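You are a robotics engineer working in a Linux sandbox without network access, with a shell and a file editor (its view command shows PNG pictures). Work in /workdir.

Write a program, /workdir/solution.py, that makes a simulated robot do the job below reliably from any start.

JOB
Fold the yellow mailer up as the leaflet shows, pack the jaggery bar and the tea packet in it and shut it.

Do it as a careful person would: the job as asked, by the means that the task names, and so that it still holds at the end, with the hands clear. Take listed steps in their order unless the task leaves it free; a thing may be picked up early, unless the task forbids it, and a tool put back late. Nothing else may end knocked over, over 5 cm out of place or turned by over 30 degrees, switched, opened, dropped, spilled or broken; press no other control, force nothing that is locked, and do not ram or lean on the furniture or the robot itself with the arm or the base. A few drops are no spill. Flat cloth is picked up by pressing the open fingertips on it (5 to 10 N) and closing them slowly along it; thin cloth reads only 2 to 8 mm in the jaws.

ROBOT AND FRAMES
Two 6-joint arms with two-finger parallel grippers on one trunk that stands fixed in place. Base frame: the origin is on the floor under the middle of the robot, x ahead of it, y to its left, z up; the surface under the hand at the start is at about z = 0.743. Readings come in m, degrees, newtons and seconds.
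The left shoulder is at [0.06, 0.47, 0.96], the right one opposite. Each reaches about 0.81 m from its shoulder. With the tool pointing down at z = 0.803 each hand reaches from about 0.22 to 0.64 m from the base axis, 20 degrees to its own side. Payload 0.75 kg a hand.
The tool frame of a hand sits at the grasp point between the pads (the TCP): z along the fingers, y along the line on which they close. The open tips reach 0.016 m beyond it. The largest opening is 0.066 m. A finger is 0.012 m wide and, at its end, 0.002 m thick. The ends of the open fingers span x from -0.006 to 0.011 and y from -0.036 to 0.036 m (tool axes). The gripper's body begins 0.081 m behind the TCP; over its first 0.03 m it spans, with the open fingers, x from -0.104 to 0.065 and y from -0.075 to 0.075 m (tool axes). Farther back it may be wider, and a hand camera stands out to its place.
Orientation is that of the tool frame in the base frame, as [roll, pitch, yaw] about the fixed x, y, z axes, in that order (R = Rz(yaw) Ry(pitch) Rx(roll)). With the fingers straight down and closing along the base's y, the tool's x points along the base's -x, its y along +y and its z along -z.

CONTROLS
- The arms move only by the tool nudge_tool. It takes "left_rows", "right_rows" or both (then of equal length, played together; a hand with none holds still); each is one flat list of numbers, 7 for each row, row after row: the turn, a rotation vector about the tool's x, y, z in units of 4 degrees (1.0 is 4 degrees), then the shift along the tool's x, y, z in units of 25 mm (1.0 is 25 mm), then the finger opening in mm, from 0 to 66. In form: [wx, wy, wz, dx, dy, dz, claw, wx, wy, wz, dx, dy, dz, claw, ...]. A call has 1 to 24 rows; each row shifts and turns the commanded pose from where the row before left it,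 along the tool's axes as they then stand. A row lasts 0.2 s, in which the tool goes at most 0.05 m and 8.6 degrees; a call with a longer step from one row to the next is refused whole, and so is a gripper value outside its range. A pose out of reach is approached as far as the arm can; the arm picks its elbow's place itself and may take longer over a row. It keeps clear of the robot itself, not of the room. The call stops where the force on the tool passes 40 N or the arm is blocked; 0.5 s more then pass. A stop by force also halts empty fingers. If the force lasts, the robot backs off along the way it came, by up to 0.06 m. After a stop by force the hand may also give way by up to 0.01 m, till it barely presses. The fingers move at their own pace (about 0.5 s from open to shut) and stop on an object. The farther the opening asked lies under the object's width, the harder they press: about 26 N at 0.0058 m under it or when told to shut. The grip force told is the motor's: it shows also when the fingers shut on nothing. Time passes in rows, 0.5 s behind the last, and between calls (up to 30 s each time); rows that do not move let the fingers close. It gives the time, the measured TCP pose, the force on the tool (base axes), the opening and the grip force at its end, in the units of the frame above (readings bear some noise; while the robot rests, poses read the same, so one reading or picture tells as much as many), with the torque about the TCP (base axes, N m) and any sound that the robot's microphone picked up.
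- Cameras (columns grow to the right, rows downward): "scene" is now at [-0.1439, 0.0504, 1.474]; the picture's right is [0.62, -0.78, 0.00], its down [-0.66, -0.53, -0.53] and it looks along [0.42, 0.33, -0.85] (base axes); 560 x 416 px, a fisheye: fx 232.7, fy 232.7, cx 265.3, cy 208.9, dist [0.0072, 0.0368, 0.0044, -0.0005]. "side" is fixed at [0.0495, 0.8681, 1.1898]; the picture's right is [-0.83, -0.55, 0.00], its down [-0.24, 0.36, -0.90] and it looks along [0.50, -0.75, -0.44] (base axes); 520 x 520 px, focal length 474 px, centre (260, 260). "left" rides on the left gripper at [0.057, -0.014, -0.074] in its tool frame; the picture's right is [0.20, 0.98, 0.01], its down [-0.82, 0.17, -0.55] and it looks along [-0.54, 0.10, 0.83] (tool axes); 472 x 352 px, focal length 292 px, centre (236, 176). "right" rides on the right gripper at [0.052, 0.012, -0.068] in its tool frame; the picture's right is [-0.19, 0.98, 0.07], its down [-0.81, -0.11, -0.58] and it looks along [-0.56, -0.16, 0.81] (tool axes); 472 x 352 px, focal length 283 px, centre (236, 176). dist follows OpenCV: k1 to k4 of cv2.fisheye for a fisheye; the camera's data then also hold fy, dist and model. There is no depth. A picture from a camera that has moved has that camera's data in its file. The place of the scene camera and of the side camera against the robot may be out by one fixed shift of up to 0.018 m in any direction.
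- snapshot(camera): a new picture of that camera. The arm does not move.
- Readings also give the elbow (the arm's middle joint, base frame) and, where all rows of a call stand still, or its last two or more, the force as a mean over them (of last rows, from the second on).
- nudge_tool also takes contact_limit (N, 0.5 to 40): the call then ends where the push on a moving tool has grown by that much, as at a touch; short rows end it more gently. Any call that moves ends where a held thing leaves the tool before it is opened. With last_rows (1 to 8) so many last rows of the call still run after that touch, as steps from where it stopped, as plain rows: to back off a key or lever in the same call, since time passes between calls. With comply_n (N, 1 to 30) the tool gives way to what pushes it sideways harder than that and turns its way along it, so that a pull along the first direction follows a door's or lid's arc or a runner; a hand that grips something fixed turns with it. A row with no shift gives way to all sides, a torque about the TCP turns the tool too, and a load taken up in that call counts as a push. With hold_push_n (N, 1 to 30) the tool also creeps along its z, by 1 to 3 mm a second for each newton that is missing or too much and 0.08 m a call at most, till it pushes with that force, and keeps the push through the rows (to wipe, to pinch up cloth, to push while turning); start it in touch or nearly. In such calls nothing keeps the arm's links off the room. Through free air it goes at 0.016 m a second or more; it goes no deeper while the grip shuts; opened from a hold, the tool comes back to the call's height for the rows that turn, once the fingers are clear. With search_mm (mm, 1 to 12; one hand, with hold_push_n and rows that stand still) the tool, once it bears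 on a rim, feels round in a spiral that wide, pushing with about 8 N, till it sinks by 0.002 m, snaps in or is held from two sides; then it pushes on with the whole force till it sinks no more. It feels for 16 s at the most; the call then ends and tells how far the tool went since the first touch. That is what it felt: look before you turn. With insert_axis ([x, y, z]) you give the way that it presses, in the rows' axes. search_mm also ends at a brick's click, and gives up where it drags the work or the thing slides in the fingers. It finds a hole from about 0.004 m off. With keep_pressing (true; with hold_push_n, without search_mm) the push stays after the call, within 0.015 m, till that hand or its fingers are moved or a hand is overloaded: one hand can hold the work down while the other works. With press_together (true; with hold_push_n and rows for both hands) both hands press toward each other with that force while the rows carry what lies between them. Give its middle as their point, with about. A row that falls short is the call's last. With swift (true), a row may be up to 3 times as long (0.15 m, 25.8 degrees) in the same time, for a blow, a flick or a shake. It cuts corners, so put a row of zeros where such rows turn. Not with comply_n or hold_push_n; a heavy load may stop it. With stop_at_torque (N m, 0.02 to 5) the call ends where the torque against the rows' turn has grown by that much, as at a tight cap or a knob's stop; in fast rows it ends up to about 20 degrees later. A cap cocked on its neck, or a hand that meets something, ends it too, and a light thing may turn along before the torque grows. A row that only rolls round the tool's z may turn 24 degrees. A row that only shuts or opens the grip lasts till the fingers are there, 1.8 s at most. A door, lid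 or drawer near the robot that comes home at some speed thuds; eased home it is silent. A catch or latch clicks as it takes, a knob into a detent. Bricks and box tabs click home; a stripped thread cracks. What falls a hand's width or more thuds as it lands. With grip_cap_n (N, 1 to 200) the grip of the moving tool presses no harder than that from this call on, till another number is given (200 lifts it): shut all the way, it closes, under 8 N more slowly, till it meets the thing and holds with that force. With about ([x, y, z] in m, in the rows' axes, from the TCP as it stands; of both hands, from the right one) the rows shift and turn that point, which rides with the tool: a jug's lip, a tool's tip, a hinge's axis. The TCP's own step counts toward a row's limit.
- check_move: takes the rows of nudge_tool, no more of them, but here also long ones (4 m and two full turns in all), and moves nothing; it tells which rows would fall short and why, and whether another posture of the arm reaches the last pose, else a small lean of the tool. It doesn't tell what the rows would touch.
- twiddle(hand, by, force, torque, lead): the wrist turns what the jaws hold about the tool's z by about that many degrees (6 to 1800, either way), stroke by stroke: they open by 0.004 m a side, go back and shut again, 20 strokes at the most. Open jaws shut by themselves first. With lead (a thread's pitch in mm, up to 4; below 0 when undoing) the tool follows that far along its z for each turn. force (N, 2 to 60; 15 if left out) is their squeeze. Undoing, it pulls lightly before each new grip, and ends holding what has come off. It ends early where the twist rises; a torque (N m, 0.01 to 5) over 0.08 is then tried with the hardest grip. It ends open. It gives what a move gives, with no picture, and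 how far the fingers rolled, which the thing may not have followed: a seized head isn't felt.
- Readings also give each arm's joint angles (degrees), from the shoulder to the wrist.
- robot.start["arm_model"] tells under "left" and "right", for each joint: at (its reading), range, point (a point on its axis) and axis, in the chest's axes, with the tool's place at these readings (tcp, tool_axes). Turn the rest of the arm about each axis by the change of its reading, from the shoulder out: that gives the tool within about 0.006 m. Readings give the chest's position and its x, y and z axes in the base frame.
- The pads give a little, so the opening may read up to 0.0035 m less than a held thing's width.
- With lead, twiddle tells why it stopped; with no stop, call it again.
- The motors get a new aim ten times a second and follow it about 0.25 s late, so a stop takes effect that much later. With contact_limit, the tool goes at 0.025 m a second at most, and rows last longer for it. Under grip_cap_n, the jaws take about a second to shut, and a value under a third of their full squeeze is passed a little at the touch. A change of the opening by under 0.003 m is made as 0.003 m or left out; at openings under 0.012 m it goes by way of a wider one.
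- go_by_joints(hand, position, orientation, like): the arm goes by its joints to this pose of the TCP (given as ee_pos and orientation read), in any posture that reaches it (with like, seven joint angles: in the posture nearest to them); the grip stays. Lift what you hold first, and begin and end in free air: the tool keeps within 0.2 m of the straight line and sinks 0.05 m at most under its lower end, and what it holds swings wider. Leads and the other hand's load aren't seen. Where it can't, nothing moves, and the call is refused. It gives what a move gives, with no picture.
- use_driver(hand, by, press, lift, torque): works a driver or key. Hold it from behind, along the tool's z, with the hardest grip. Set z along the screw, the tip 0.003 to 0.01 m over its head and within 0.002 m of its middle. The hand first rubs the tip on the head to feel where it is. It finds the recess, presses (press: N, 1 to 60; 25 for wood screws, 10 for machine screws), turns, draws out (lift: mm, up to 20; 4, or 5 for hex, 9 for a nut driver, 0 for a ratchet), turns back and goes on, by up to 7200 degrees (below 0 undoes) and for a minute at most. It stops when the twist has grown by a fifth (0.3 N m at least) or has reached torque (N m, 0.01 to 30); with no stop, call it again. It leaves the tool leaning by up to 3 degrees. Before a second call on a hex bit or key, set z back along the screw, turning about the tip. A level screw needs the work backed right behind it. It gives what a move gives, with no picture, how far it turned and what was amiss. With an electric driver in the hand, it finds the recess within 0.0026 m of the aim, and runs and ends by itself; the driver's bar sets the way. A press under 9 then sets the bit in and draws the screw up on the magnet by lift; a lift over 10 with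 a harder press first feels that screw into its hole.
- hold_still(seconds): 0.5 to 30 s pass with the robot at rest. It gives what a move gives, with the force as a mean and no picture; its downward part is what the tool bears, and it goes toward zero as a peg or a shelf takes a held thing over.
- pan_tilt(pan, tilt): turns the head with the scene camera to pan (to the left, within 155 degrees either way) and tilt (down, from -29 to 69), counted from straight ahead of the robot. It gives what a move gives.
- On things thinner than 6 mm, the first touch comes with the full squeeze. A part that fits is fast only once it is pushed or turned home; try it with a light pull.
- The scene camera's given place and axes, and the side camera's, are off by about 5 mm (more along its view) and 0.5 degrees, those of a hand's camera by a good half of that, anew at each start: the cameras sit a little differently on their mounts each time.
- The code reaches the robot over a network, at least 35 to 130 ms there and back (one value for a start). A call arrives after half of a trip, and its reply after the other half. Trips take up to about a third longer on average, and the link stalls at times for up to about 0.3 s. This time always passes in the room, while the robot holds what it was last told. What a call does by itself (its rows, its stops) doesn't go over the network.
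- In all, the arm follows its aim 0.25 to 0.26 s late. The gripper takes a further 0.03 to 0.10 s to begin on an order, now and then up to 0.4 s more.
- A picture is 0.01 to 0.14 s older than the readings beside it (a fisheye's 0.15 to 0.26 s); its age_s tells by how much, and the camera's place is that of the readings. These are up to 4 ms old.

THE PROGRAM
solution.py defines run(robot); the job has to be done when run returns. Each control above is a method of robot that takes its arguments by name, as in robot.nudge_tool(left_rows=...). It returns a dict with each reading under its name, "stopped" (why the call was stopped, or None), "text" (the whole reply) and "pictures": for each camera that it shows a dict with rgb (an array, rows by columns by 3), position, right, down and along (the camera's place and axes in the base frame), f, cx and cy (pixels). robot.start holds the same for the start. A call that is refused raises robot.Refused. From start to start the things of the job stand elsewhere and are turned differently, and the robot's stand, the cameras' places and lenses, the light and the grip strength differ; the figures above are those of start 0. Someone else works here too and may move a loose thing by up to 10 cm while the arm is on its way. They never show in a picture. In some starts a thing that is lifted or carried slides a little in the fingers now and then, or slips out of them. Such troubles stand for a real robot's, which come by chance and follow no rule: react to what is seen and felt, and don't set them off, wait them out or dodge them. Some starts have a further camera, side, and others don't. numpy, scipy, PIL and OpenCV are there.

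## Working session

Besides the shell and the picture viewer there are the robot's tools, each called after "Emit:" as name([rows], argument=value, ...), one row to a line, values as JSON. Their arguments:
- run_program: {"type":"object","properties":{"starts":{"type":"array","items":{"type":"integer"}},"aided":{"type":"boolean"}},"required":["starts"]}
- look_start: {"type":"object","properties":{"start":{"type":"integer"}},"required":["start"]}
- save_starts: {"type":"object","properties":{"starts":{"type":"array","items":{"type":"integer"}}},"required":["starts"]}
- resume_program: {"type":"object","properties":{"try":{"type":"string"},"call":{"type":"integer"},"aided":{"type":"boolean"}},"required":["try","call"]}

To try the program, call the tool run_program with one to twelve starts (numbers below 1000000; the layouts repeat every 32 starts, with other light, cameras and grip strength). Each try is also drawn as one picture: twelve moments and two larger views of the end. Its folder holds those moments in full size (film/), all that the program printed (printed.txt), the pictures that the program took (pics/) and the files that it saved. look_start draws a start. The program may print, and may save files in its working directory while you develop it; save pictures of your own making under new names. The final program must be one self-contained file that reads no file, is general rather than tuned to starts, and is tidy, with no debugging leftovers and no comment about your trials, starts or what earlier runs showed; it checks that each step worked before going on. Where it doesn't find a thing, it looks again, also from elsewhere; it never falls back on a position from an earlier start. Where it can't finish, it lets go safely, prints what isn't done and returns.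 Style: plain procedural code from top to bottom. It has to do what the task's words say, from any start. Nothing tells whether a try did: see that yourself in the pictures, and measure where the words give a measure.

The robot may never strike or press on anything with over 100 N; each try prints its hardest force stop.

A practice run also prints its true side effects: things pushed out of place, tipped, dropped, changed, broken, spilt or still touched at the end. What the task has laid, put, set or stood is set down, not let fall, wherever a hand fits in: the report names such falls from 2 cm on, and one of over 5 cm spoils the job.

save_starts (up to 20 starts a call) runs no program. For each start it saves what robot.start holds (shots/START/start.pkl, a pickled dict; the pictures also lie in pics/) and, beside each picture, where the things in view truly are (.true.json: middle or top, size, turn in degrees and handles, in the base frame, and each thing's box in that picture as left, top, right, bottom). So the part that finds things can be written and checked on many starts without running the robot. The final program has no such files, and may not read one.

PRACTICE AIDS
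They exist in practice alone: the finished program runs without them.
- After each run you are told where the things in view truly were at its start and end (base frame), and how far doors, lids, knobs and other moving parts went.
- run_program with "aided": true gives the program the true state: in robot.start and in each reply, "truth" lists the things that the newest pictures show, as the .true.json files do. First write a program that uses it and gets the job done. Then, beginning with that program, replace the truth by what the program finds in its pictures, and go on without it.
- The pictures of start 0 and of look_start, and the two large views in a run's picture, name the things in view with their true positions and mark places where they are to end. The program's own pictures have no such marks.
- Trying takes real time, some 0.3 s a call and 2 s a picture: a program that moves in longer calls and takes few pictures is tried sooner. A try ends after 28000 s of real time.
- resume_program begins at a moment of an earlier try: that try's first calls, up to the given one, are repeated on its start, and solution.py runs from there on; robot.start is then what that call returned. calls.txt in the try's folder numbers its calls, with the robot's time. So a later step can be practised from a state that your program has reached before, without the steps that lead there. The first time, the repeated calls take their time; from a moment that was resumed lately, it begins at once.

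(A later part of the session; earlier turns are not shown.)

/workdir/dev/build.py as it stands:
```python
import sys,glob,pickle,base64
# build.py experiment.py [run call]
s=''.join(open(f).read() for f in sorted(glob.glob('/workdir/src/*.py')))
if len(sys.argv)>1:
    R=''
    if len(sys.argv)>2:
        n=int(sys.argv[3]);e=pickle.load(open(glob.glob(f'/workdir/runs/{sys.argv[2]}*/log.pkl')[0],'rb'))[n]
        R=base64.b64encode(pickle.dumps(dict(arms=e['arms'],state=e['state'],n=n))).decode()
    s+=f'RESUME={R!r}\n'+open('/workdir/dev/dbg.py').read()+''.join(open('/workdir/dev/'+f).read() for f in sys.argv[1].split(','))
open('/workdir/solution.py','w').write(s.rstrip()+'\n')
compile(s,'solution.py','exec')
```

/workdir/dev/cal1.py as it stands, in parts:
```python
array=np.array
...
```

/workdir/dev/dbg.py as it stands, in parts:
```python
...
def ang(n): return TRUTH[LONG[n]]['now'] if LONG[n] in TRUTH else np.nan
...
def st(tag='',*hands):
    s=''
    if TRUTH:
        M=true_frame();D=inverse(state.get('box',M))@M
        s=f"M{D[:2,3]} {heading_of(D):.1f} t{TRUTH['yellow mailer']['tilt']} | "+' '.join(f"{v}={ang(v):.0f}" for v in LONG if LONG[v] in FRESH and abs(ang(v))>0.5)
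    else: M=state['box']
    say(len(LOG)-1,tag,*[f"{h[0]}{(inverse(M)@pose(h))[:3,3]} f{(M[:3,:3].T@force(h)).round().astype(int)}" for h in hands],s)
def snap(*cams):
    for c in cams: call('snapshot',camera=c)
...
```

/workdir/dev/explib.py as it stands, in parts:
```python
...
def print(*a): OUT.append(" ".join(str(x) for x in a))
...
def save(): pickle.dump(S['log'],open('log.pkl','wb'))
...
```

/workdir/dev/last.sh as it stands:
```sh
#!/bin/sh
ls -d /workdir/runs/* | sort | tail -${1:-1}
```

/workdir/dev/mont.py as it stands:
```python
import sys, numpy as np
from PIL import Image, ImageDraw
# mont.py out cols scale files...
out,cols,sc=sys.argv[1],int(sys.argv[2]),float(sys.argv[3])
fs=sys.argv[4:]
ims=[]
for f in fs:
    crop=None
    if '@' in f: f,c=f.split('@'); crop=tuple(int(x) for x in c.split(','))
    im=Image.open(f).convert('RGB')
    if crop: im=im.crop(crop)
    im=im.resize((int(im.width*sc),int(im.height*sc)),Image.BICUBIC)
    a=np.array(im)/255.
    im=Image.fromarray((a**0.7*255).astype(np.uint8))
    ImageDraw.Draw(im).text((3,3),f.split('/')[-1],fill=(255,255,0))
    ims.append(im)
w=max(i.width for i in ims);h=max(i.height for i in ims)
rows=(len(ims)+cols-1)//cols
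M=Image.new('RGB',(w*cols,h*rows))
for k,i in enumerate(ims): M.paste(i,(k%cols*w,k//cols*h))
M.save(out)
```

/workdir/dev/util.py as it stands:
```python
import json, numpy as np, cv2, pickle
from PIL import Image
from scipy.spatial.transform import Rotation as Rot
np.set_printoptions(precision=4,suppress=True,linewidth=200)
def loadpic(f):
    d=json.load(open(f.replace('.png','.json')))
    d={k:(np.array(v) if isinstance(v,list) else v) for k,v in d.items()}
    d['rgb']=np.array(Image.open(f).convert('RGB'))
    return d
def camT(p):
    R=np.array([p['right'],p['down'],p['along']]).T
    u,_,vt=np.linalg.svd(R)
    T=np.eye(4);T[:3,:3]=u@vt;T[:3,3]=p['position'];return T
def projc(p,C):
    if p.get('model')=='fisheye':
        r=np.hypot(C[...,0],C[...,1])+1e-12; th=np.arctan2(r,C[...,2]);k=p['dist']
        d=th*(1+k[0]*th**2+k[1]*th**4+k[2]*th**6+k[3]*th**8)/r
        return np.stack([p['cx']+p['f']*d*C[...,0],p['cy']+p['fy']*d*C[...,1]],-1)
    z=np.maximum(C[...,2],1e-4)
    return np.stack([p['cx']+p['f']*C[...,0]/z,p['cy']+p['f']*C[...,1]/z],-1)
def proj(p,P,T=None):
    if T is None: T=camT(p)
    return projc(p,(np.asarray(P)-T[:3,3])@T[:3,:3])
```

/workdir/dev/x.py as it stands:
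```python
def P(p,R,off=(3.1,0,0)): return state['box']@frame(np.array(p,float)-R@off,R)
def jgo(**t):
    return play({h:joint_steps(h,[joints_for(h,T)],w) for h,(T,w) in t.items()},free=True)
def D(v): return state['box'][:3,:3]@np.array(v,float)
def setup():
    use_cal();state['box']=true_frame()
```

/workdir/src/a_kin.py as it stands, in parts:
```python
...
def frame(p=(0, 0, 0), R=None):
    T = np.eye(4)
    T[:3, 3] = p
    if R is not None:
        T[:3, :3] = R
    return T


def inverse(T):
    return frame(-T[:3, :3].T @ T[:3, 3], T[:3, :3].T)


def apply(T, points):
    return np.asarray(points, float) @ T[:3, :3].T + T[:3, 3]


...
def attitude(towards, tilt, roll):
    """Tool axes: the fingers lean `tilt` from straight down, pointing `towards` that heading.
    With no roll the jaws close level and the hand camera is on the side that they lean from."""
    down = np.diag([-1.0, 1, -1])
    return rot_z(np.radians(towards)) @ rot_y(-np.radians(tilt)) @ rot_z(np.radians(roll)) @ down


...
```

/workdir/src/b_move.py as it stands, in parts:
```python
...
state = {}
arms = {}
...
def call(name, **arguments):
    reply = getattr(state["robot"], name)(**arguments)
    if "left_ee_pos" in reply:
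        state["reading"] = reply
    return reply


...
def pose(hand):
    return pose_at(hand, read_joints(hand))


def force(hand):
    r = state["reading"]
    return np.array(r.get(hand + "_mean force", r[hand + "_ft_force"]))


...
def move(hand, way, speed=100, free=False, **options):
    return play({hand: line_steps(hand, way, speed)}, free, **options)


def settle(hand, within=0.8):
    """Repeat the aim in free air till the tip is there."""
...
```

View /workdir/runs/011_start1/film.png

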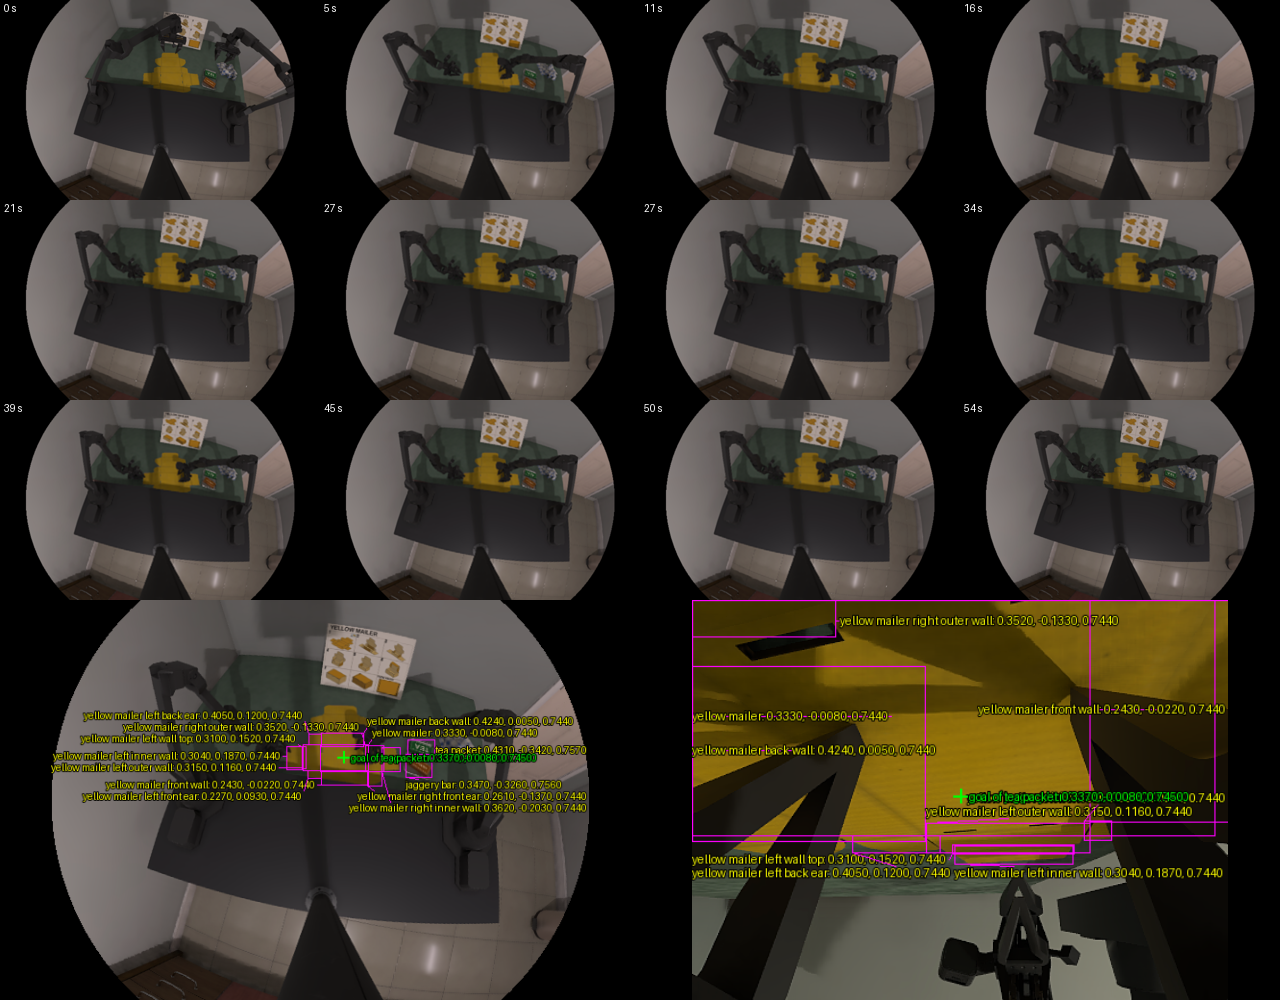

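```bash
cd /workdir && cat >> dev/x.py <<'EOF'
def arcp(c,e,r,th,side=0):
    a=np.radians(th);e=np.array(e,float);z=np.array([0,0,1.]);u=e*np.cos(a)+z*np.sin(a);n=-e*np.sin(a)+z*np.cos(a)
    return np.array(c,float)+r*u+side*n,u
def hold(h,p,R,w=66,F=18,off=(8,0,0)):
    move(h,[(P([p[0],p[1],8],R,off),w)],free=True);settle(h)
    move(h,[(P([p[0],p[1],3],R,off),w),(P([p[0],p[1],3],R,off),w,(0,0,-F))],speed=20)
EOF
cat > dev/e3.py <<'EOF'
def main():
    setup()
    Rr=attitude(90,50,0)
    jgo(left=(P([0,130,70],attitude(-90,0,0),(0,0,0)),0),right=(P([0,-20,130],Rr),66));snap('right')
    for roll in (-45,-90,-135):
        move('left',[(P([0,130,70],attitude(-90,0,-roll),(0,0,0)),0)]);snap('right')
    move('left',[(P([0,130,70],attitude(-90,0,90),(0,0,0)),0)])
    move('right',[(P([0,70,100],Rr),66)]);snap('right')
    move('right',[(P([0,20,100],Rr),66)])
    move('left',[(P([0,130,70],attitude(-90,0,170),(0,0,0)),20)])
    move('right',[(P([0,70,100],Rr),66)]);snap('right')
    move('right',[(P([0,-120,130],Rr),66)]);snap('right')
    Rr=attitude(90,30,0)
    w=30;Rl=attitude(-90,50,90);sg=-np.sign(Rl[2,1]);o=(3.1,sg*(w/2+1),0)
    L=lambda p:P(p,Rl,o)
    jgo(left=(L([-85,170,50]),w),right=(P([0,-55,50],Rr),66));snap('scene')
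    hold('right',(0,-55),Rr)
    def s2(t): st(f"{t} {apply(inverse(state['box'])@pose('left'),o)} f{force('left').round()}")
    c=(-85,90,1.5);e=(0,1,0);F=5
    move('left',[(L([-85,148.5,4]),w)],free=True);settle('left')
    move('left',[(L([-85,147.5,0]),w,(0,0,-1))],speed=10)
    move('left',[(L([-85,145.4,0]),w,D((0,-F,0)))],speed=5);s2('in');snap('left')
    for ths in((8,16,24),(32,40),(50,60)):
        move('left',[(L(arcp(c,e,55.4,t)[0]),w,D(-F*arcp(c,e,55.4,t)[1])) for t in ths],speed=40);s2(f'up{ths[-1]}')
    move('left',[(L(arcp(c,e,70,60)[0]),w)]);s2('off');snap('left')
    call('hold_still',seconds=10);s2('10s')
    if ang('Lfe')+ang('F')>8:
        for top in (90,120,150,170):
            a=max(ang('Lfe')-15,4)
            move('left',[(L(arcp(c,e,75,t)[0]),w) for t in np.linspace(60,a,3)]+[(L(arcp(c,e,45,a)[0]),w)])
            move('left',[(L(arcp(c,e,45,t,-2.5)[0]),w) for t in np.linspace(a+5,top,10)],speed=60);s2(f'push{top}')
            move('left',[(L(arcp(c,e,45,top,-2.5)[0]+[0,25,0]),w),(L(arcp(c,e,75,75)[0]),w)]);s2('off')
            call('hold_still',seconds=10);s2('10s')
        snap('left')
    c=(0,165,1.5)
    move('left',[(L([0,232,50]),w),(L([0,232,4]),w)],free=True);settle('left')
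    move('left',[(L([0,231,0]),w,(0,0,-1))],speed=10)
    move('left',[(L([0,229,0]),w,D((0,-F,0)))],speed=5);s2('in');snap('left')
    c=(0,161.7,1.5)
    for ths in((8,16,24),(32,40),(50,60),(70,80),(90,100)):
        move('left',[(L(arcp(c,e,67.3,t)[0]),w,D(-F*arcp(c,e,67.3,t)[1])) for t in ths],speed=40);s2(f'up{ths[-1]}')
    move('left',[(L(arcp(c,e,85,100)[0]),w)]);s2('off');snap('left')
    call('hold_still',seconds=30);s2('30s')
    call('hold_still',seconds=30);s2('60s')
EOF
python3 dev/build.py cal1.py,x.py,e3.py
```

```text
(no output)
```

Emit:
run_program(starts=[1], aided=true)

```text
start 1: the program ran to its end; ended at 138 s after 57 calls; force stops 0; side effects: tea mailer is still touched; picture: runs/012_start1/film.png
truly, at the start (base frame, m): yellow mailer middle [0.332, -0.007, 0.744], turned -81.0 degrees; jaggery bar middle [0.347, -0.326, 0.756], turned -119.0 degrees; yellow mailer inside top [0.336, -0.007, 0.745], turned -81.0 degrees; tea packet middle [0.431, -0.342, 0.757], turned 80.0 degrees; yellow mailer back wall middle [0.423, 0.007, 0.744], turned to -0.0 degrees (shut 90.0, open 0.0); parcel tray middle [0.389, -0.334, 0.749], turned -100.0 degrees; yellow mailer left outer wall middle [0.313, 0.117, 0.744], turned to -0.0 degrees (shut 90.0, open 0.0); yellow mailer left back ear middle [0.404, 0.121, 0.744], turned to 0.0 degrees (shut 90.0, open 0.0); yellow mailer right inner wall middle [0.362, -0.202, 0.744], turned to 0.0 degrees (shut 90.0, open 0.0); yellow mailer front wall middle [0.242, -0.021, 0.744], turned to 0.0 degrees (shut 90.0, open 0.0); yellow mailer left wall top middle [0.308, 0.153, 0.744], turned to 0.0 degrees (shut 90.0, open 0.0); yellow mailer right wall top middle [0.357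, -0.167, 0.744], turned to 0.0 degrees (shut 90.0, open 0.0); yellow mailer left front ear middle [0.226, 0.094, 0.744], turned to -0.0 degrees (shut 90.0, open 0.0); yellow mailer lid middle [0.512, 0.02, 0.744], turned to -0.0 degrees (shut 90.0, open 0.0); yellow mailer right back ear middle [0.439, -0.109, 0.744], turned to 0.0 degrees (shut 90.0, open 0.0); yellow mailer right outer wall middle [0.351, -0.132, 0.744], turned to -0.0 degrees (shut 90.0, open 0.0)
truly, at the end (base frame, m): yellow mailer middle [0.332, -0.007, 0.744], turned -81.0 degrees; jaggery bar middle [0.347, -0.326, 0.756], turned -119.0 degrees; yellow mailer inside top [0.336, -0.007, 0.745], turned -81.0 degrees; tea packet middle [0.431, -0.342, 0.757], turned 80.0 degrees; yellow mailer right outer wall middle [0.351, -0.132, 0.744], turned to 0.0 degrees (shut 90.0, open 0.0); yellow mailer left outer wall middle [0.313, 0.117, 0.744], turned to -0.0 degrees (shut 90.0, open 0.0); yellow mailer right wall top middle [0.357, -0.167, 0.744], turned to -0.0 degrees (shut 90.0, open 0.0); yellow mailer right front ear middle [0.261, -0.136, 0.744], turned to 0.0 degrees (shut 90.0, open 0.0); yellow mailer front wall middle [0.242, -0.021, 0.744], turned to 0.0 degrees (shut 90.0, open 0.0); yellow mailer left wall top middle [0.308, 0.153, 0.744], turned to -0.0 degrees (shut 90.0, open 0.0); yellow mailer right back ear middle [0.439, -0.109, 0.744], turned to 0.0 degrees (shut 90.0, open 0.0); yellow mailer back wall middle [0.423, 0.006, 0.744], turned to 0.0 degrees (shut 90.0, open 0.0); yellow mailer left inner wall middle [0.302, 0.187, 0.744], turned to 0.0 degrees (shut 90.0, open 0.0); yellow mailer left back ear middle [0.404, 0.121, 0.744], turned to -0.0 degrees (shut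 90.0, open 0.0); yellow mailer right inner wall middle [0.362, -0.202, 0.744], turned to -0.0 degrees (shut 90.0, open 0.0); yellow mailer left front ear middle [0.226, 0.094, 0.744], turned to -0.0 degrees (shut 90.0, open 0.0)
truly, parts that move: yellow mailer back wall turns from 90 (shut) to 0 (open) degrees: -0 at the start, -0 to -0 on the way, 0 at the end; yellow mailer left outer wall turns from 90 (shut) to 0 (open) degrees: -0 at the start, -0 to -0 on the way, -0 at the end; yellow mailer left back ear turns from 90 (shut) to 0 (open) degrees: 0 at the start, 0 to 0 on the way, -0 at the end; yellow mailer right inner wall turns from 90 (shut) to 0 (open) degrees: 0 at the start, 0 to 0 on the way, -0 at the end; yellow mailer front wall turns from 90 (shut) to 0 (open) degrees: 0 at the start, 0 to 0 on the way, 0 at the end; yellow mailer left wall top turns from 90 (shut) to 0 (open) degrees: 0 at the start, 0 to 0 on the way, -0 at the end; yellow mailer right wall top turns from 90 (shut) to 0 (open) degrees: 0 at the start, 0 to 0 on the way, -0 at the end; yellow mailer left front ear turns from 90 (shut) to 0 (open) degrees: -0 at the start, -0 to -0 on the way, -0 at the end
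```

```bash
cd /workdir && cat $(dev/last.sh)/out.txt; ls $(dev/last.sh)/pics/*.png
```

```text
  STOP 19 stopped in row 1 (left hand): the arm was blocked (hand on the robot's body); the commanded pose is 
33 in [-115.   130.5   44.9] f[-1.  3.  0.] M[0. 0.] 0.0 t0 | 
35 up24 [-99.8 119.5  62.7] f[-2.  0. -3.] M[0. 0.] 0.0 t0 | 
36 up40 [-93.8 112.4  70.5] f[-2.  0. -2.] M[0. 0.] 0.0 t0 | 
37 up60 [-85.6  98.   83.1] f[-2.  4. -0.] M[0. 0.] 0.0 t0 | 
38 off [-82.  103.1  90.8] f[ 1. -3. -3.] M[0. 0.] 0.0 t0 | 
40 10s [-81.4 103.7  90.7] f[ 1. -2. -3.] M[0. 0.] 0.0 t0 | 
47 in [-46.1 226.3  32.4] f[-3.  2.  2.] M[0. 0.] 0.0 t0 | 
49 up24 [-27.9 214.9  52.7] f[-2. -0. -3.] M[0. 0.] 0.0 t0 | 
50 up40 [-19.1 203.8  62.3] f[ 0.  1. -3.] M[0. 0.] 0.0 t0 | 
51 up60 [-10.9 186.6  73.2] f[-1.  1. -1.] M[0. 0.] 0.0 t0 | 
52 up80 [-14.6 169.   72.6] f[-2.  3.  1.] M[0. 0.] 0.0 t0 | 
53 up100 [-14.  150.3  64.3] f[-3.  3.  2.] M[-0.  -0.2] -0.1 t0 | 
54 off [  3.5 132.   82.3] f[-2.  0. -2.] M[-0.  -0.2] -0.1 t0 | 
56 30s [  4.6 131.3  83.7] f[-2.  1. -2.] M[-0.  -0.2] -0.1 t0 | 
57 60s [  4.7 131.2  83.8] f[-2.  1. -2.] M[-0.  -0.2] -0.1 t0 | 
/workdir/runs/012_start1/pics/000_left.png
/workdir/runs/012_start1/pics/000_right.png
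/workdir/runs/012_start1/pics/000_scene.png
/workdir/runs/012_start1/pics/000_side.png
/workdir/runs/012_start1/pics/003_right.png
/workdir/runs/012_start1/pics/005_right.png
/workdir/runs/012_start1/pics/008_right.png
/workdir/runs/012_start1/pics/010_right.png
/workdir/runs/012_start1/pics/014_right.png
/workdir/runs/012_start1/pics/019_right.png
/workdir/runs/012_start1/pics/021_right.png
/workdir/runs/012_start1/pics/025_scene.png
/workdir/runs/012_start1/pics/041_left.png
/workdir/runs/012_start1/pics/047_left.png
/workdir/runs/012_start1/pics/058_left.png
/workdir/runs/012_start1/pics/067_left.png
```

```bash
cd /workdir && r=$(dev/last.sh); python3 - <<'EOF'
import pickle
L=pickle.load(open('/workdir/runs/012_start1/log.pkl','rb'))
print(L[19]['stopped']); 
for i in (17,19,20,22,23,26,30,33): print(i,L[i]['tag'],L[i].get('left_joint angles'),(L[i]['arms']['left']['q']*57.3).round(1))
print(L[20]['text'][:600])
EOF
python3 dev/mont.py /tmp/m.png 3 1 $r/pics/0{03,05,08,10,14,19,21}_right.png
```

```text
stopped in row 1 (left hand): the arm was blocked (hand on the robot's body); the commanded pose is now the measured one
17 snapshot None [ 53.7  25.8  99.8   2.2  53.2 141.7]
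19 nudge_tool [50.8, 21.2, 0.0, 122.0, 65.3, 45.0, 41.3] [ 49.7  15.3 149.  141.   36.  -77.4]
20 snapshot None [ 50.8  21.2 122.1  65.3  44.9  41.4]
22 nudge_tool [50.8, 21.2, 0.0, 122.0, 65.3, 45.0, 41.3] [ 50.8  21.2 122.1  65.3  44.9  41.4]
23 nudge_tool [50.8, 21.2, 0.0, 122.0, 65.3, 45.0, 41.3] [ 50.8  21.2 122.1  65.3  44.9  41.4]
26 nudge_tool [50.8, 21.2, 0.0, 122.0, 65.3, 45.0, 41.3] [ 50.8  21.2 122.1  65.3  44.9  41.4]
30 nudge_tool [52.2, 19.3, 0.0, 132.5, 89.9, 28.9, -1.2] [ 52.5  28.3 143.7 149.7  41.9 -85.3]
33 nudge_tool [52.6, 19.3, 0.0, 132.2, 92.5, 28.8, -3.6] [ 52.8  29.4 142.9 150.3  42.2 -85.6]
taken
```

View /tmp/m.png

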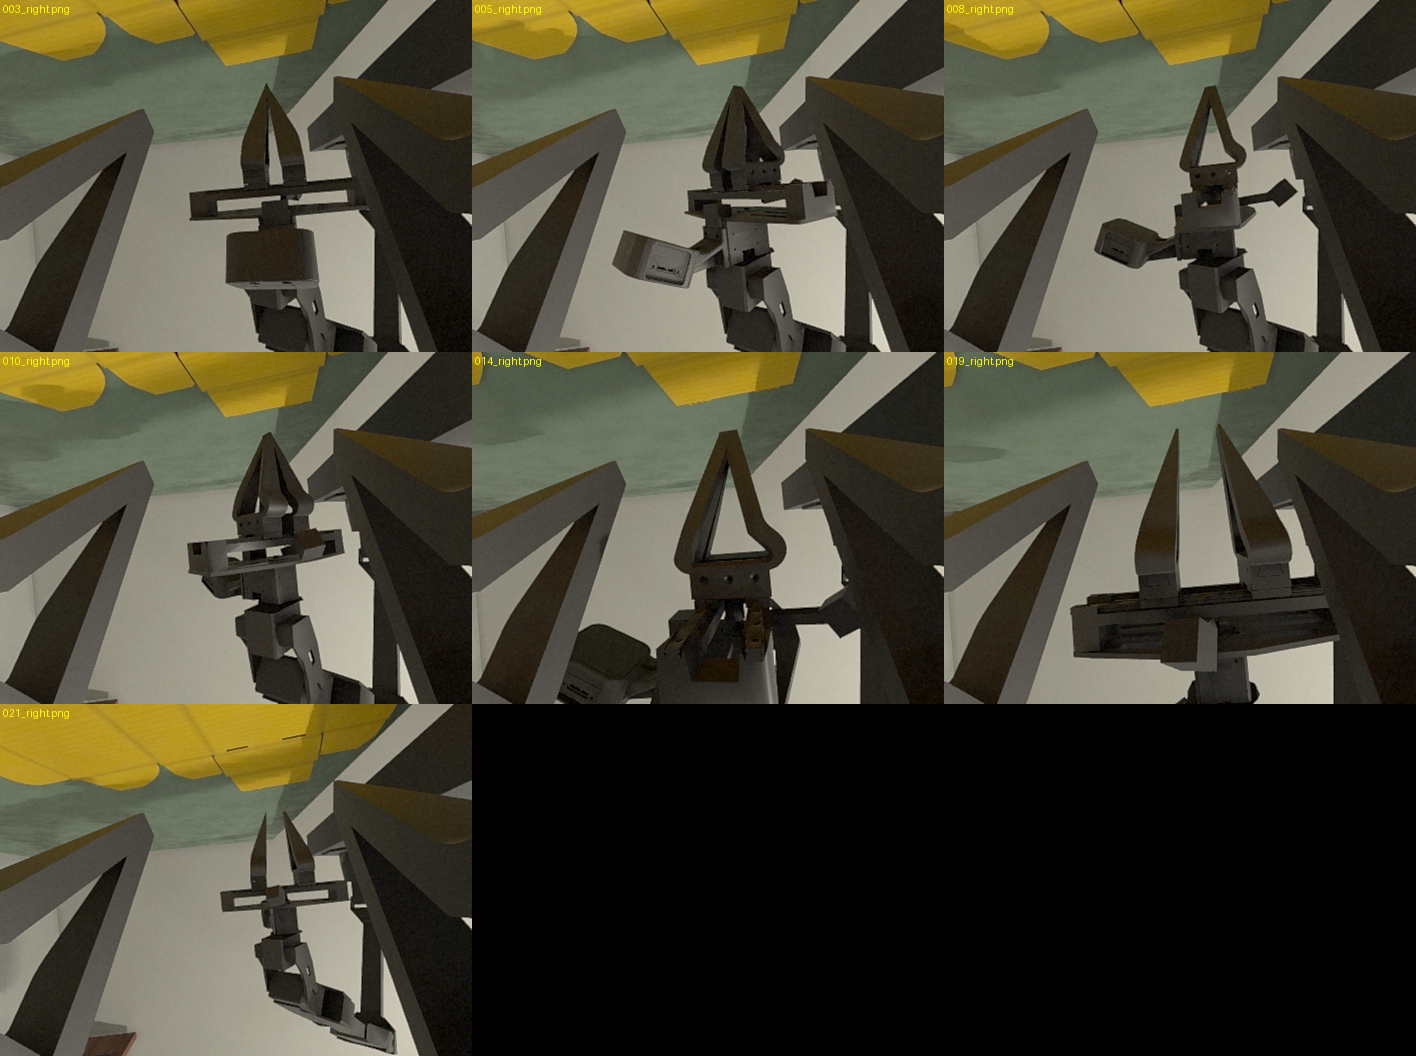

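```bash
cd /workdir && cat > dev/ns.py <<'EOF'
import glob,pickle,sys
exec(''.join(open(f).read() for f in sorted(glob.glob('/workdir/src/*.py'))))
from PIL import Image, ImageDraw
np.set_printoptions(precision=1,suppress=True,linewidth=220)
def load(run): return pickle.load(open(glob.glob(f'/workdir/runs/{run}*/log.pkl')[0],'rb'))
EOF
cat > dev/shape.py <<'EOF'
from ns import *
L=load('012')
snaps=[i for i,r in enumerate(L) if r['tag']=='snapshot' and 'right' in r['pictures']]
out=[]
for k,ax,dep,sc,rng in((4,0,0,4,(-60,60,-130,10)),(5,1,3,4,(-60,60,-130,10)),(2,0,0,2,(-140,100,-270,10)),(0,1,0,2,(-100,100,-270,10))):
    i=snaps[k];arms.update(L[i]['arms']);state['reading']=L[i-1];p=L[i]['pictures']['right']
    C=inverse(pose('right')@arms['right']['mount'])@pose('left')
    u,v=np.meshgrid(np.arange(rng[0],rng[1],1/sc),np.arange(rng[2],rng[3],1/sc))
    Q=np.zeros(u.shape+(3,));Q[...,ax]=u;Q[...,1-ax]=dep;Q[...,2]=v
    Q=apply(C,Q);im=cv2.remap(p['rgb'],(p['cx']-.5+p['f']*Q[...,0]/Q[...,2]).astype('f'),(p['cy']-.5+p['f']*Q[...,1]/Q[...,2]).astype('f'),cv2.INTER_CUBIC)
    im=Image.fromarray(((im/255)**.55*255).astype('u1'));d=ImageDraw.Draw(im);s=40//sc
    for a in range(rng[0],rng[1],s):
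        for b in range(0,rng[2],-s): d.point([((a-rng[0])*sc+i,(b-rng[2])*sc+j) for i in(0,1) for j in(0,1)],fill=(255,0,0))
        d.text(((a-rng[0])*sc,545),str(a),fill=(0,0,255))
    for b in range(0,rng[2],-s): d.text((2,(b-rng[2])*sc),str(b),fill=(255,0,255))
    out.append(np.array(im))
Image.fromarray(np.hstack(out)).save('/tmp/m.png')
EOF
cd dev && python3 shape.py
```

```text
(no output)
```

View /tmp/m.png

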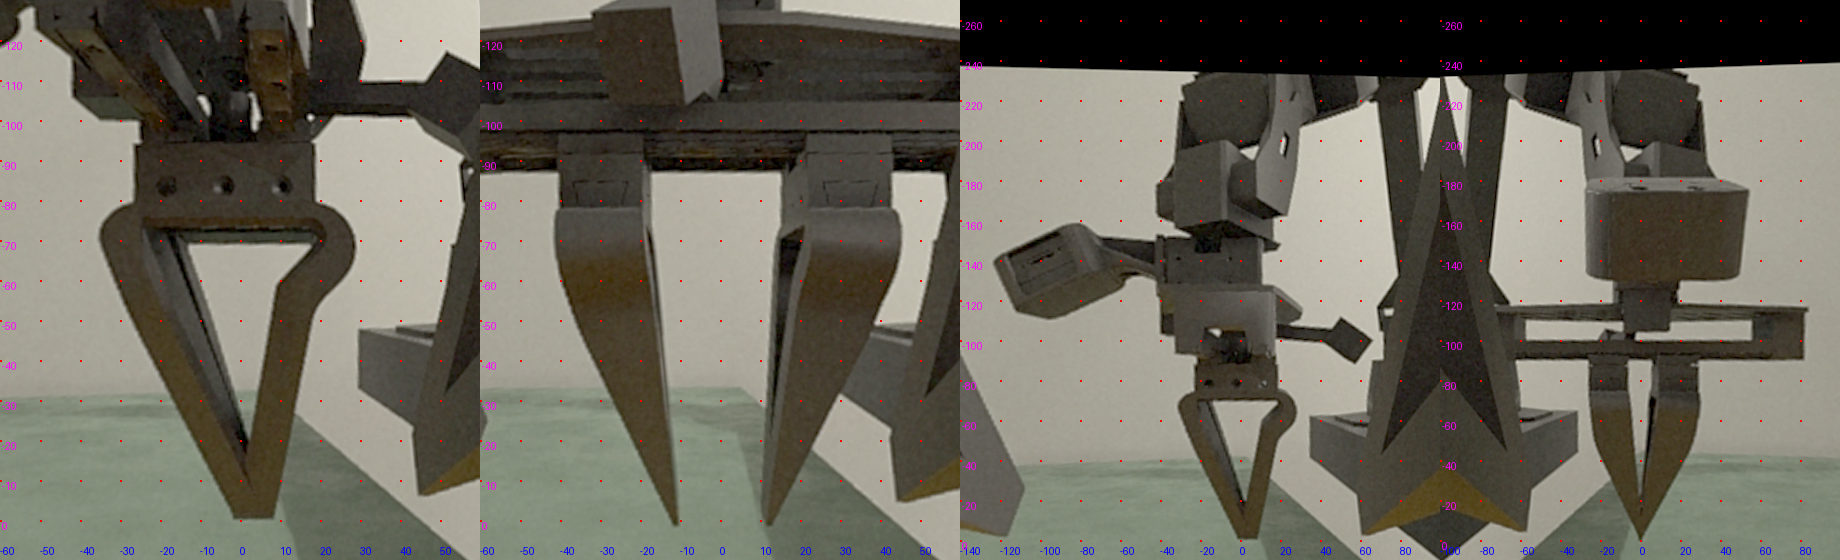

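```bash
cd /workdir
python3 - <<'EOF'
s=open('/workdir/dev/e3.py').read()
a=s.index("    Rr=attitude(90,50,0)");b=s.index("    Rr=attitude(90,30,0)")
s=s[:a]+s[b:]
s=s.replace('-85','85')
open('/workdir/dev/e3.py','w').write(s)
EOF
python3 dev/build.py cal1.py,x.py,e3.py
```

```text
(no output)
```

Emit:
run_program(starts=[1], aided=true)

```text
start 1: the program ran to its end; ended at 109 s after 37 calls; force stops 0; side effects: tea mailer is still touched; picture: runs/013_start1/film.png
truly, at the start (base frame, m): yellow mailer middle [0.332, -0.007, 0.744], turned -81.0 degrees; jaggery bar middle [0.347, -0.326, 0.756], turned -119.0 degrees; yellow mailer inside top [0.336, -0.007, 0.745], turned -81.0 degrees; tea packet middle [0.431, -0.342, 0.757], turned 80.0 degrees; yellow mailer back wall middle [0.423, 0.007, 0.744], turned to -0.0 degrees (shut 90.0, open 0.0); parcel tray middle [0.389, -0.334, 0.749], turned -100.0 degrees; yellow mailer left outer wall middle [0.313, 0.117, 0.744], turned to -0.0 degrees (shut 90.0, open 0.0); yellow mailer left back ear middle [0.404, 0.121, 0.744], turned to 0.0 degrees (shut 90.0, open 0.0); yellow mailer right inner wall middle [0.362, -0.202, 0.744], turned to 0.0 degrees (shut 90.0, open 0.0); yellow mailer front wall middle [0.242, -0.021, 0.744], turned to 0.0 degrees (shut 90.0, open 0.0); yellow mailer left wall top middle [0.308, 0.153, 0.744], turned to 0.0 degrees (shut 90.0, open 0.0); yellow mailer right wall top middle [0.357, -0.167, 0.744], turned to 0.0 degrees (shut 90.0, open 0.0); yellow mailer left front ear middle [0.226, 0.094, 0.744], turned to -0.0 degrees (shut 90.0, open 0.0); yellow mailer lid middle [0.512, 0.02, 0.744], turned to -0.0 degrees (shut 90.0, open 0.0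); yellow mailer right back ear middle [0.439, -0.109, 0.744], turned to 0.0 degrees (shut 90.0, open 0.0); yellow mailer right outer wall middle [0.351, -0.132, 0.744], turned to -0.0 degrees (shut 90.0, open 0.0)
truly, at the end (base frame, m): yellow mailer middle [0.332, -0.007, 0.744], turned -81.0 degrees; jaggery bar middle [0.347, -0.326, 0.756], turned -119.0 degrees; yellow mailer inside top [0.336, -0.007, 0.745], turned -81.0 degrees; tea packet middle [0.431, -0.342, 0.757], turned 80.0 degrees; yellow mailer right outer wall middle [0.351, -0.132, 0.744], turned to 0.0 degrees (shut 90.0, open 0.0); yellow mailer right wall top middle [0.357, -0.167, 0.744], turned to -0.0 degrees (shut 90.0, open 0.0); yellow mailer front wall middle [0.242, -0.021, 0.744], turned to 0.0 degrees (shut 90.0, open 0.0); yellow mailer back wall middle [0.423, 0.006, 0.744], turned to 0.0 degrees (shut 90.0, open 0.0); yellow mailer left wall top middle [0.308, 0.153, 0.744], turned to -0.0 degrees (shut 90.0, open 0.0); yellow mailer right back ear middle [0.439, -0.109, 0.744], turned to 0.0 degrees (shut 90.0, open 0.0); yellow mailer right front ear middle [0.261, -0.136, 0.744], turned to 0.0 degrees (shut 90.0, open 0.0); yellow mailer left outer wall middle [0.314, 0.117, 0.744], turned to 0.0 degrees (shut 90.0, open 0.0); yellow mailer left inner wall middle [0.303, 0.188, 0.744], turned to -0.0 degrees (shut 90.0, open 0.0); yellow mailer right inner wall middle [0.362, -0.202, 0.744], turned to 0.0 degrees (shut 90.0, open 0.0); yellow mailer left back ear middle [0.404, 0.121, 0.744], turned to 0.2 degrees (shut 90.0, open 0.0); yellow mailer left front ear middle [0.226, 0.094, 0.744], turned to 0.0 degrees (shut 90.0, open 0.0)
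truly, parts that move: yellow mailer back wall turns from 90 (shut) to 0 (open) degrees: -0 at the start, -0 to -0 on the way, 0 at the end; yellow mailer left outer wall turns from 90 (shut) to 0 (open) degrees: -0 at the start, -0 to -0 on the way, 0 at the end; yellow mailer left back ear turns from 90 (shut) to 0 (open) degrees: 0 at the start, 0 to 0.2 on the way, 0.2 at the end; yellow mailer right inner wall turns from 90 (shut) to 0 (open) degrees: 0 at the start, 0 to 0 on the way, 0 at the end; yellow mailer front wall turns from 90 (shut) to 0 (open) degrees: 0 at the start, 0 to 0 on the way, 0 at the end; yellow mailer left wall top turns from 90 (shut) to 0 (open) degrees: 0 at the start, 0 to 0 on the way, -0 at the end; yellow mailer right wall top turns from 90 (shut) to 0 (open) degrees: 0 at the start, 0 to 0 on the way, -0 at the end; yellow mailer left front ear turns from 90 (shut) to 0 (open) degrees: -0 at the start, -0 to -0 on the way, 0 at the end
```

```bash
cd /workdir && cat $(dev/last.sh)/out.txt
```

```text
15 in [ 85.1 144.5   0.8] f[-4.  8.  4.] M[0. 0.] 0.0 t0 | 
17 up24 [ 81.8 136.5  24.3] f[-1.  1. -3.] M[ 0.2 -0.2] -0.3 t0 | 
18 up40 [ 82.4 130.8  35.9] f[-1.  1. -4.] M[ 0.2 -0.2] -0.3 t0 | 
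19 up60 [ 82.2 119.6  45. ] f[-2.  1. -3.] M[ 0.2 -0.2] -0.3 t0 | 
20 off [ 85.8 123.4  63.4] f[ 4. -3. -3.] M[ 0.2 -0. ] -0.2 t0 | 
22 10s [ 85.2 124.5  63.5] f[ 4. -3. -3.] M[ 0.2 -0. ] -0.2 t0 | 
27 in [ -2.1 227.9   0.4] f[-2.  5.  2.] M[ 0.2 -0. ] -0.2 t0 | 
29 up24 [ -0.9 219.8  31.6] f[-1.  1. -4.] M[ 0.2 -0. ] -0.2 t0 | 
30 up40 [ -1.9 211.8  45.1] f[-1.  2. -3.] M[ 0.2 -0. ] -0.2 t0 | 
31 up60 [ -0.7 197.4  57.1] f[-1.  2. -3.] M[ 0.2 -0. ] -0.2 t0 | 
32 up80 [ -0.8 179.7  60.8] f[-3.  2.  1.] M[ 0.2 -0. ] -0.2 t0 | 
33 up100 [ -1.2 157.9  59. ] f[-4.  2.  2.] M[ 0.2 -0. ] -0.2 t0 | 
34 off [  1.1 149.1  86.1] f[ 0.  1. -4.] M[ 0.2 -0. ] -0.2 t0 | 
36 30s [  1.3 148.5  87.1] f[ 1.  1. -3.] M[0. 0.] 0.0 t0 | 
37 60s [  1.3 148.5  87.2] f[ 1.  1. -3.] M[0. 0.] 0.0 t0 | 
```

```bash
cd /workdir && cat > dev/e3.py <<'EOF'
def main():
    setup()
    Rr=attitude(90,30,0)
    def mk(al):
        Rl=attitude(-90,al,90);sg=-np.sign(Rl[2,1]);return Rl,sg
    def L(p,w=44): return P(p,Rl,(3.1,sg*w/2,0))
    def s2(t):
        w=state['reading']['left_width']*1000
        st(f"{t} {apply(inverse(state['box'])@pose('left'),(3.1,sg*w/2,0))} w{w:.1f} g{state['reading']['left_finger_force']} f{force('left').round()}")
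    Rl,sg=mk(15)
    jgo(left=(L([85,170,50]),50),right=(P([0,-55,50],Rr),66));snap('scene')
    hold('right',(0,-55),Rr)
    for al,c,r,cap in((15,(85,90,1.5),54.7,3),(30,(0,161.7,1.5),66.6,3),(45,(194,82,1.5),56.7,3)):
        Rl,sg=mk(al);x=c[0];y=c[1]+r;e=(0,1,0)
        move('left',[(L([x,y,70]),50),(L([x,y,4]),50)],free=True,grip_cap_n=200);settle('left');snap('left')
        move('left',[(L([x,y,1]),50,(0,0,-1))],speed=10);s2(f'down al{al}')
        arms['left']['opening']=0
        move('left',[(L([x,y,1]),0,(0,0,-1))],grip_cap_n=cap);s2('shut')
        for ths in((4,),(8,),(16,),(24,),(32,),(40,),(50,)):
            move('left',[(L(arcp(c,e,r,t)[0]),0) for t in ths],speed=40);s2(f'up{ths[-1]}')
            if state['reading']['left_width']<0.01: break
        snap('left')
        T=arms['left']['goal'];arms['left']['opening']=50
        move('left',[(T,50)]);s2('open')
        move('left',[(T@frame((0,0,-30)),50)]);s2('off')
EOF
python3 dev/build.py cal1.py,x.py,e3.py
```

```text
(no output)
```

Emit:
run_program(starts=[1], aided=true)

```text
start 1: the program ran to its end; ended at 62 s after 51 calls; force stops 0; side effects: tea mailer is still touched; picture: runs/014_start1/film.png
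truly, at the start (base frame, m): yellow mailer middle [0.332, -0.007, 0.744], turned -81.0 degrees; jaggery bar middle [0.347, -0.326, 0.756], turned -119.0 degrees; yellow mailer inside top [0.336, -0.007, 0.745], turned -81.0 degrees; tea packet middle [0.431, -0.342, 0.757], turned 80.0 degrees; yellow mailer back wall middle [0.423, 0.007, 0.744], turned to -0.0 degrees (shut 90.0, open 0.0); parcel tray middle [0.389, -0.334, 0.749], turned -100.0 degrees; yellow mailer left outer wall middle [0.313, 0.117, 0.744], turned to -0.0 degrees (shut 90.0, open 0.0); yellow mailer left back ear middle [0.404, 0.121, 0.744], turned to 0.0 degrees (shut 90.0, open 0.0); yellow mailer right inner wall middle [0.362, -0.202, 0.744], turned to 0.0 degrees (shut 90.0, open 0.0); yellow mailer front wall middle [0.242, -0.021, 0.744], turned to 0.0 degrees (shut 90.0, open 0.0); yellow mailer left wall top middle [0.308, 0.153, 0.744], turned to 0.0 degrees (shut 90.0, open 0.0); yellow mailer right wall top middle [0.357, -0.167, 0.744], turned to 0.0 degrees (shut 90.0, open 0.0); yellow mailer left front ear middle [0.226, 0.094, 0.744], turned to -0.0 degrees (shut 90.0, open 0.0); yellow mailer lid middle [0.512, 0.02, 0.744], turned to -0.0 degrees (shut 90.0, open 0.0); yellow mailer right back ear middle [0.439, -0.109, 0.744], turned to 0.0 degrees (shut 90.0, open 0.0); yellow mailer right outer wall middle [0.351, -0.132, 0.744], turned to -0.0 degrees (shut 90.0, open 0.0)
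truly, at the end (base frame, m): yellow mailer middle [0.333, -0.008, 0.744], turned -82.0 degrees; jaggery bar middle [0.347, -0.326, 0.756], turned -119.0 degrees; yellow mailer inside top [0.337, -0.007, 0.745], turned -82.0 degrees; tea packet middle [0.431, -0.342, 0.757], turned 80.0 degrees; yellow mailer right outer wall middle [0.351, -0.133, 0.744], turned to 0.0 degrees (shut 90.0, open 0.0); yellow mailer left lid wing middle [0.497, 0.123, 0.744], turned to -0.0 degrees (shut 90.0, open 0.0); yellow mailer right wall top middle [0.356, -0.168, 0.744], turned to -0.0 degrees (shut 90.0, open 0.0); yellow mailer front wall middle [0.242, -0.021, 0.744], turned to 0.0 degrees (shut 90.0, open 0.0); yellow mailer right front ear middle [0.26, -0.136, 0.744], turned to 0.0 degrees (shut 90.0, open 0.0); yellow mailer right back ear middle [0.439, -0.11, 0.744], turned to 0.0 degrees (shut 90.0, open 0.0); yellow mailer back wall middle [0.423, 0.005, 0.744], turned to 0.0 degrees (shut 90.0, open 0.0); yellow mailer left back ear middle [0.405, 0.117, 0.756], turned to 27.6 degrees (shut 90.0, open 0.0); yellow mailer right inner wall middle [0.361, -0.203, 0.744], turned to -0.0 degrees (shut 90.0, open 0.0); yellow mailer lid middle [0.512, 0.018, 0.744], turned to -0.0 degrees (shut 90.0, open 0.0); yellow mailer tuck flap middle [0.597, 0.031, 0.744], turned to 0.0 degrees (shut 90.0, open 0.0); yellow mailer left outer wall middle [0.314, 0.117, 0.744], turned to 0.3 degrees (shut 90.0, open 0.0)
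truly, parts that move: yellow mailer back wall turns from 90 (shut) to 0 (open) degrees: -0 at the start, -0 to -0 on the way, 0 at the end; yellow mailer left outer wall turns from 90 (shut) to 0 (open) degrees: -0 at the start, -0 to 0.3 on the way, 0.3 at the end; yellow mailer left back ear turns from 90 (shut) to 0 (open) degrees: 0 at the start, 0 to 60.7 on the way, 27.6 at the end; yellow mailer right inner wall turns from 90 (shut) to 0 (open) degrees: 0 at the start, 0 to 0 on the way, -0 at the end; yellow mailer front wall turns from 90 (shut) to 0 (open) degrees: 0 at the start, 0 to 0 on the way, 0 at the end; yellow mailer left wall top turns from 90 (shut) to 0 (open) degrees: 0 at the start, 0 to 0 on the way, 0 at the end; yellow mailer right wall top turns from 90 (shut) to 0 (open) degrees: 0 at the start, 0 to 0 on the way, -0 at the end; yellow mailer left front ear turns from 90 (shut) to 0 (open) degrees: -0 at the start, -0 to -0 on the way, 0 at the end
```

```bash
cd /workdir && cat $(dev/last.sh)/out.txt
```

```text
15 down al15 [ 85.2 148.5  -0.3] w50.1 g0.8 f[1. 1. 5.] M[-0.  -0.2] -0.1 t0 | 
16 shut [ 85.7 143.7  -0.1] w34.5 g2.1 f[-0.  4.  3.] M[ 0.1 -0.8] -0.3 t0 | 
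17 up4 [ 85.3 143.1   2.8] w28.8 g2.2 f[ 3.  0. -3.] M[ 0.1 -0.8] -0.3 t0 | Lbe=3
18 up8 [ 85.3 143.1   6.6] w29.1 g3.1 f[-2.  7. -3.] M[ 0.1 -0.8] -0.3 t0 | Lbe=7
19 up16 [ 85.4 141.8  13.3] w28.8 g2.4 f[-2.  6. -2.] M[ 0.1 -0.8] -0.3 t0 | Lbe=14
20 up24 [ 85.5 138.8  21.9] w29.1 g3.2 f[-3.  7. -1.] M[ 0.3 -0.9] -0.3 t0 | Lbe=24
21 up32 [ 85.7 134.7  29.9] w28.8 g2.5 f[-4.  6. -1.] M[ 0.3 -0.9] -0.3 t0 | Lbe=33
22 up40 [ 85.7 128.3  38.3] w28.5 g1.4 f[-4.  5. -1.] M[ 0.3 -0.9] -0.3 t0 | Lbe=44
23 up50 [ 85.6 115.5  48.3] w19.2 g1.7 f[-4.  7. 11.] M[ 0.3 -0.9] -0.3 t0 | Lbe=61
25 open [ 85.4 128.6  43.3] w50.1 g0.0 f[-4.  4.  1.] M[ 0.3 -0.9] -0.3 t0 | Lbe=28
26 off [ 85.2 136.1  71.3] w50.1 g0.1 f[ 5. -4. -1.] M[ 0.3 -0.9] -0.3 t0 | Lbe=28
32 down al30 [ -0.9 231.8   0.1] w50.1 g0.1 f[-5.  6.  8.] M[ 0.3 -0.9] -0.3 t0 | Lbe=28
33 shut [  0.9 226.3   0.5] w33.6 g3.2 f[-2.  7.  3.] M[ 0.3 -0.9] -0.3 t0 | Lbe=28
34 up4 [  3.  221.9  10.9] w32.1 g0.1 f[ 1. -1. -2.] M[ 0.3 -0.9] -0.3 t0 | Lbe=28
35 up8 [  0.4 215.7  19. ] w20.1 g0.1 f[-0. -0. -3.] M[ 0.3 -0.9] -0.3 t0 | Lbe=28
36 up16 [ -0.  206.2  32.5] w0.0 g4.1 f[-2.  1. -3.] M[ 0.3 -0.9] -0.3 t0 | Lbe=28
38 open [ -0.5 226.9  18.4] w49.5 g0.1 f[-3.  2.  2.] M[ 0.3 -0.9] -0.3 t0 | Lbe=28
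39 off [  0.1 241.3  45.9] w49.5 g0.1 f[ 3. -3. -2.] M[ 0.3 -0.9] -0.3 t0 | Lbe=28
46 down al45 [195.7 140.9   1.5] w49.5 g0.1 f[-5.  4.  7.] M[ 0.3 -0.9] -0.3 t0 | Lbe=28
47 shut [195.  123.3  14.6] w0.0 g12.8 f[-3.  2.  2.] M[ 0.2 -1. ] -0.4 t0 | Lbe=28
48 up4 [193.6 122.8  19.3] w0.0 g12.1 f[ 5. -2. -4.] M[ 0.2 -1. ] -0.4 t0 | Lbe=28
50 open [192.9 139.7   2.6] w49.8 g0.0 f[ 2. -1. -3.] M[ 0.2 -1. ] -0.4 t0 | Lbe=28
51 off [194.  161.   23.5] w49.8 g0.1 f[ 5. -2. -3.] M[ 0.2 -1. ] -0.4 t0 | Lbe=28
```

```bash
cd /workdir
cat > dev/top.py <<'EOF'
from util import *
import sys
from PIL import ImageDraw
out=[]
names=set()
for s in range(32):
    p=loadpic(f'../shots/{s}/pics/000_scene.png');tr={}
    for c in('scene','left','right','side'):
        try:
            d=json.load(open(f'../shots/{s}/pics/000_{c}.true.json'))
            for t in (d if isinstance(d,list) else d['things']): tr[t['name']]=t
        except FileNotFoundError: pass
    names|=set(tr)
    z=tr['yellow mailer']['foot_top_z'][0]
    x,y=np.meshgrid(np.arange(.95,.05,-.005),np.arange(.65,-.6,-.005),indexing='ij')
    uv=proj(p,np.stack([x,y,x*0+z],-1)).astype('f')
    im=cv2.remap(p['rgb'],uv[...,0],uv[...,1],cv2.INTER_LINEAR)
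    im=Image.fromarray(((im/255)**.6*255).astype('u1'));d=ImageDraw.Draw(im);d.text((2,2),str(s),fill=(255,0,0))
    d.ellipse((128,112,132,116),fill=(255,0,0))
    out.append(np.array(im))
print([n for n in names if 'yellow' not in n])
Image.fromarray(np.vstack([np.hstack(out[i*8:i*8+8]) for i in range(4)])).save('/tmp/m.png')
EOF
cd dev; python3 top.py
```

```text
['tea packet', 'parcel tray', 'napkin', 'jaggery bar']
```

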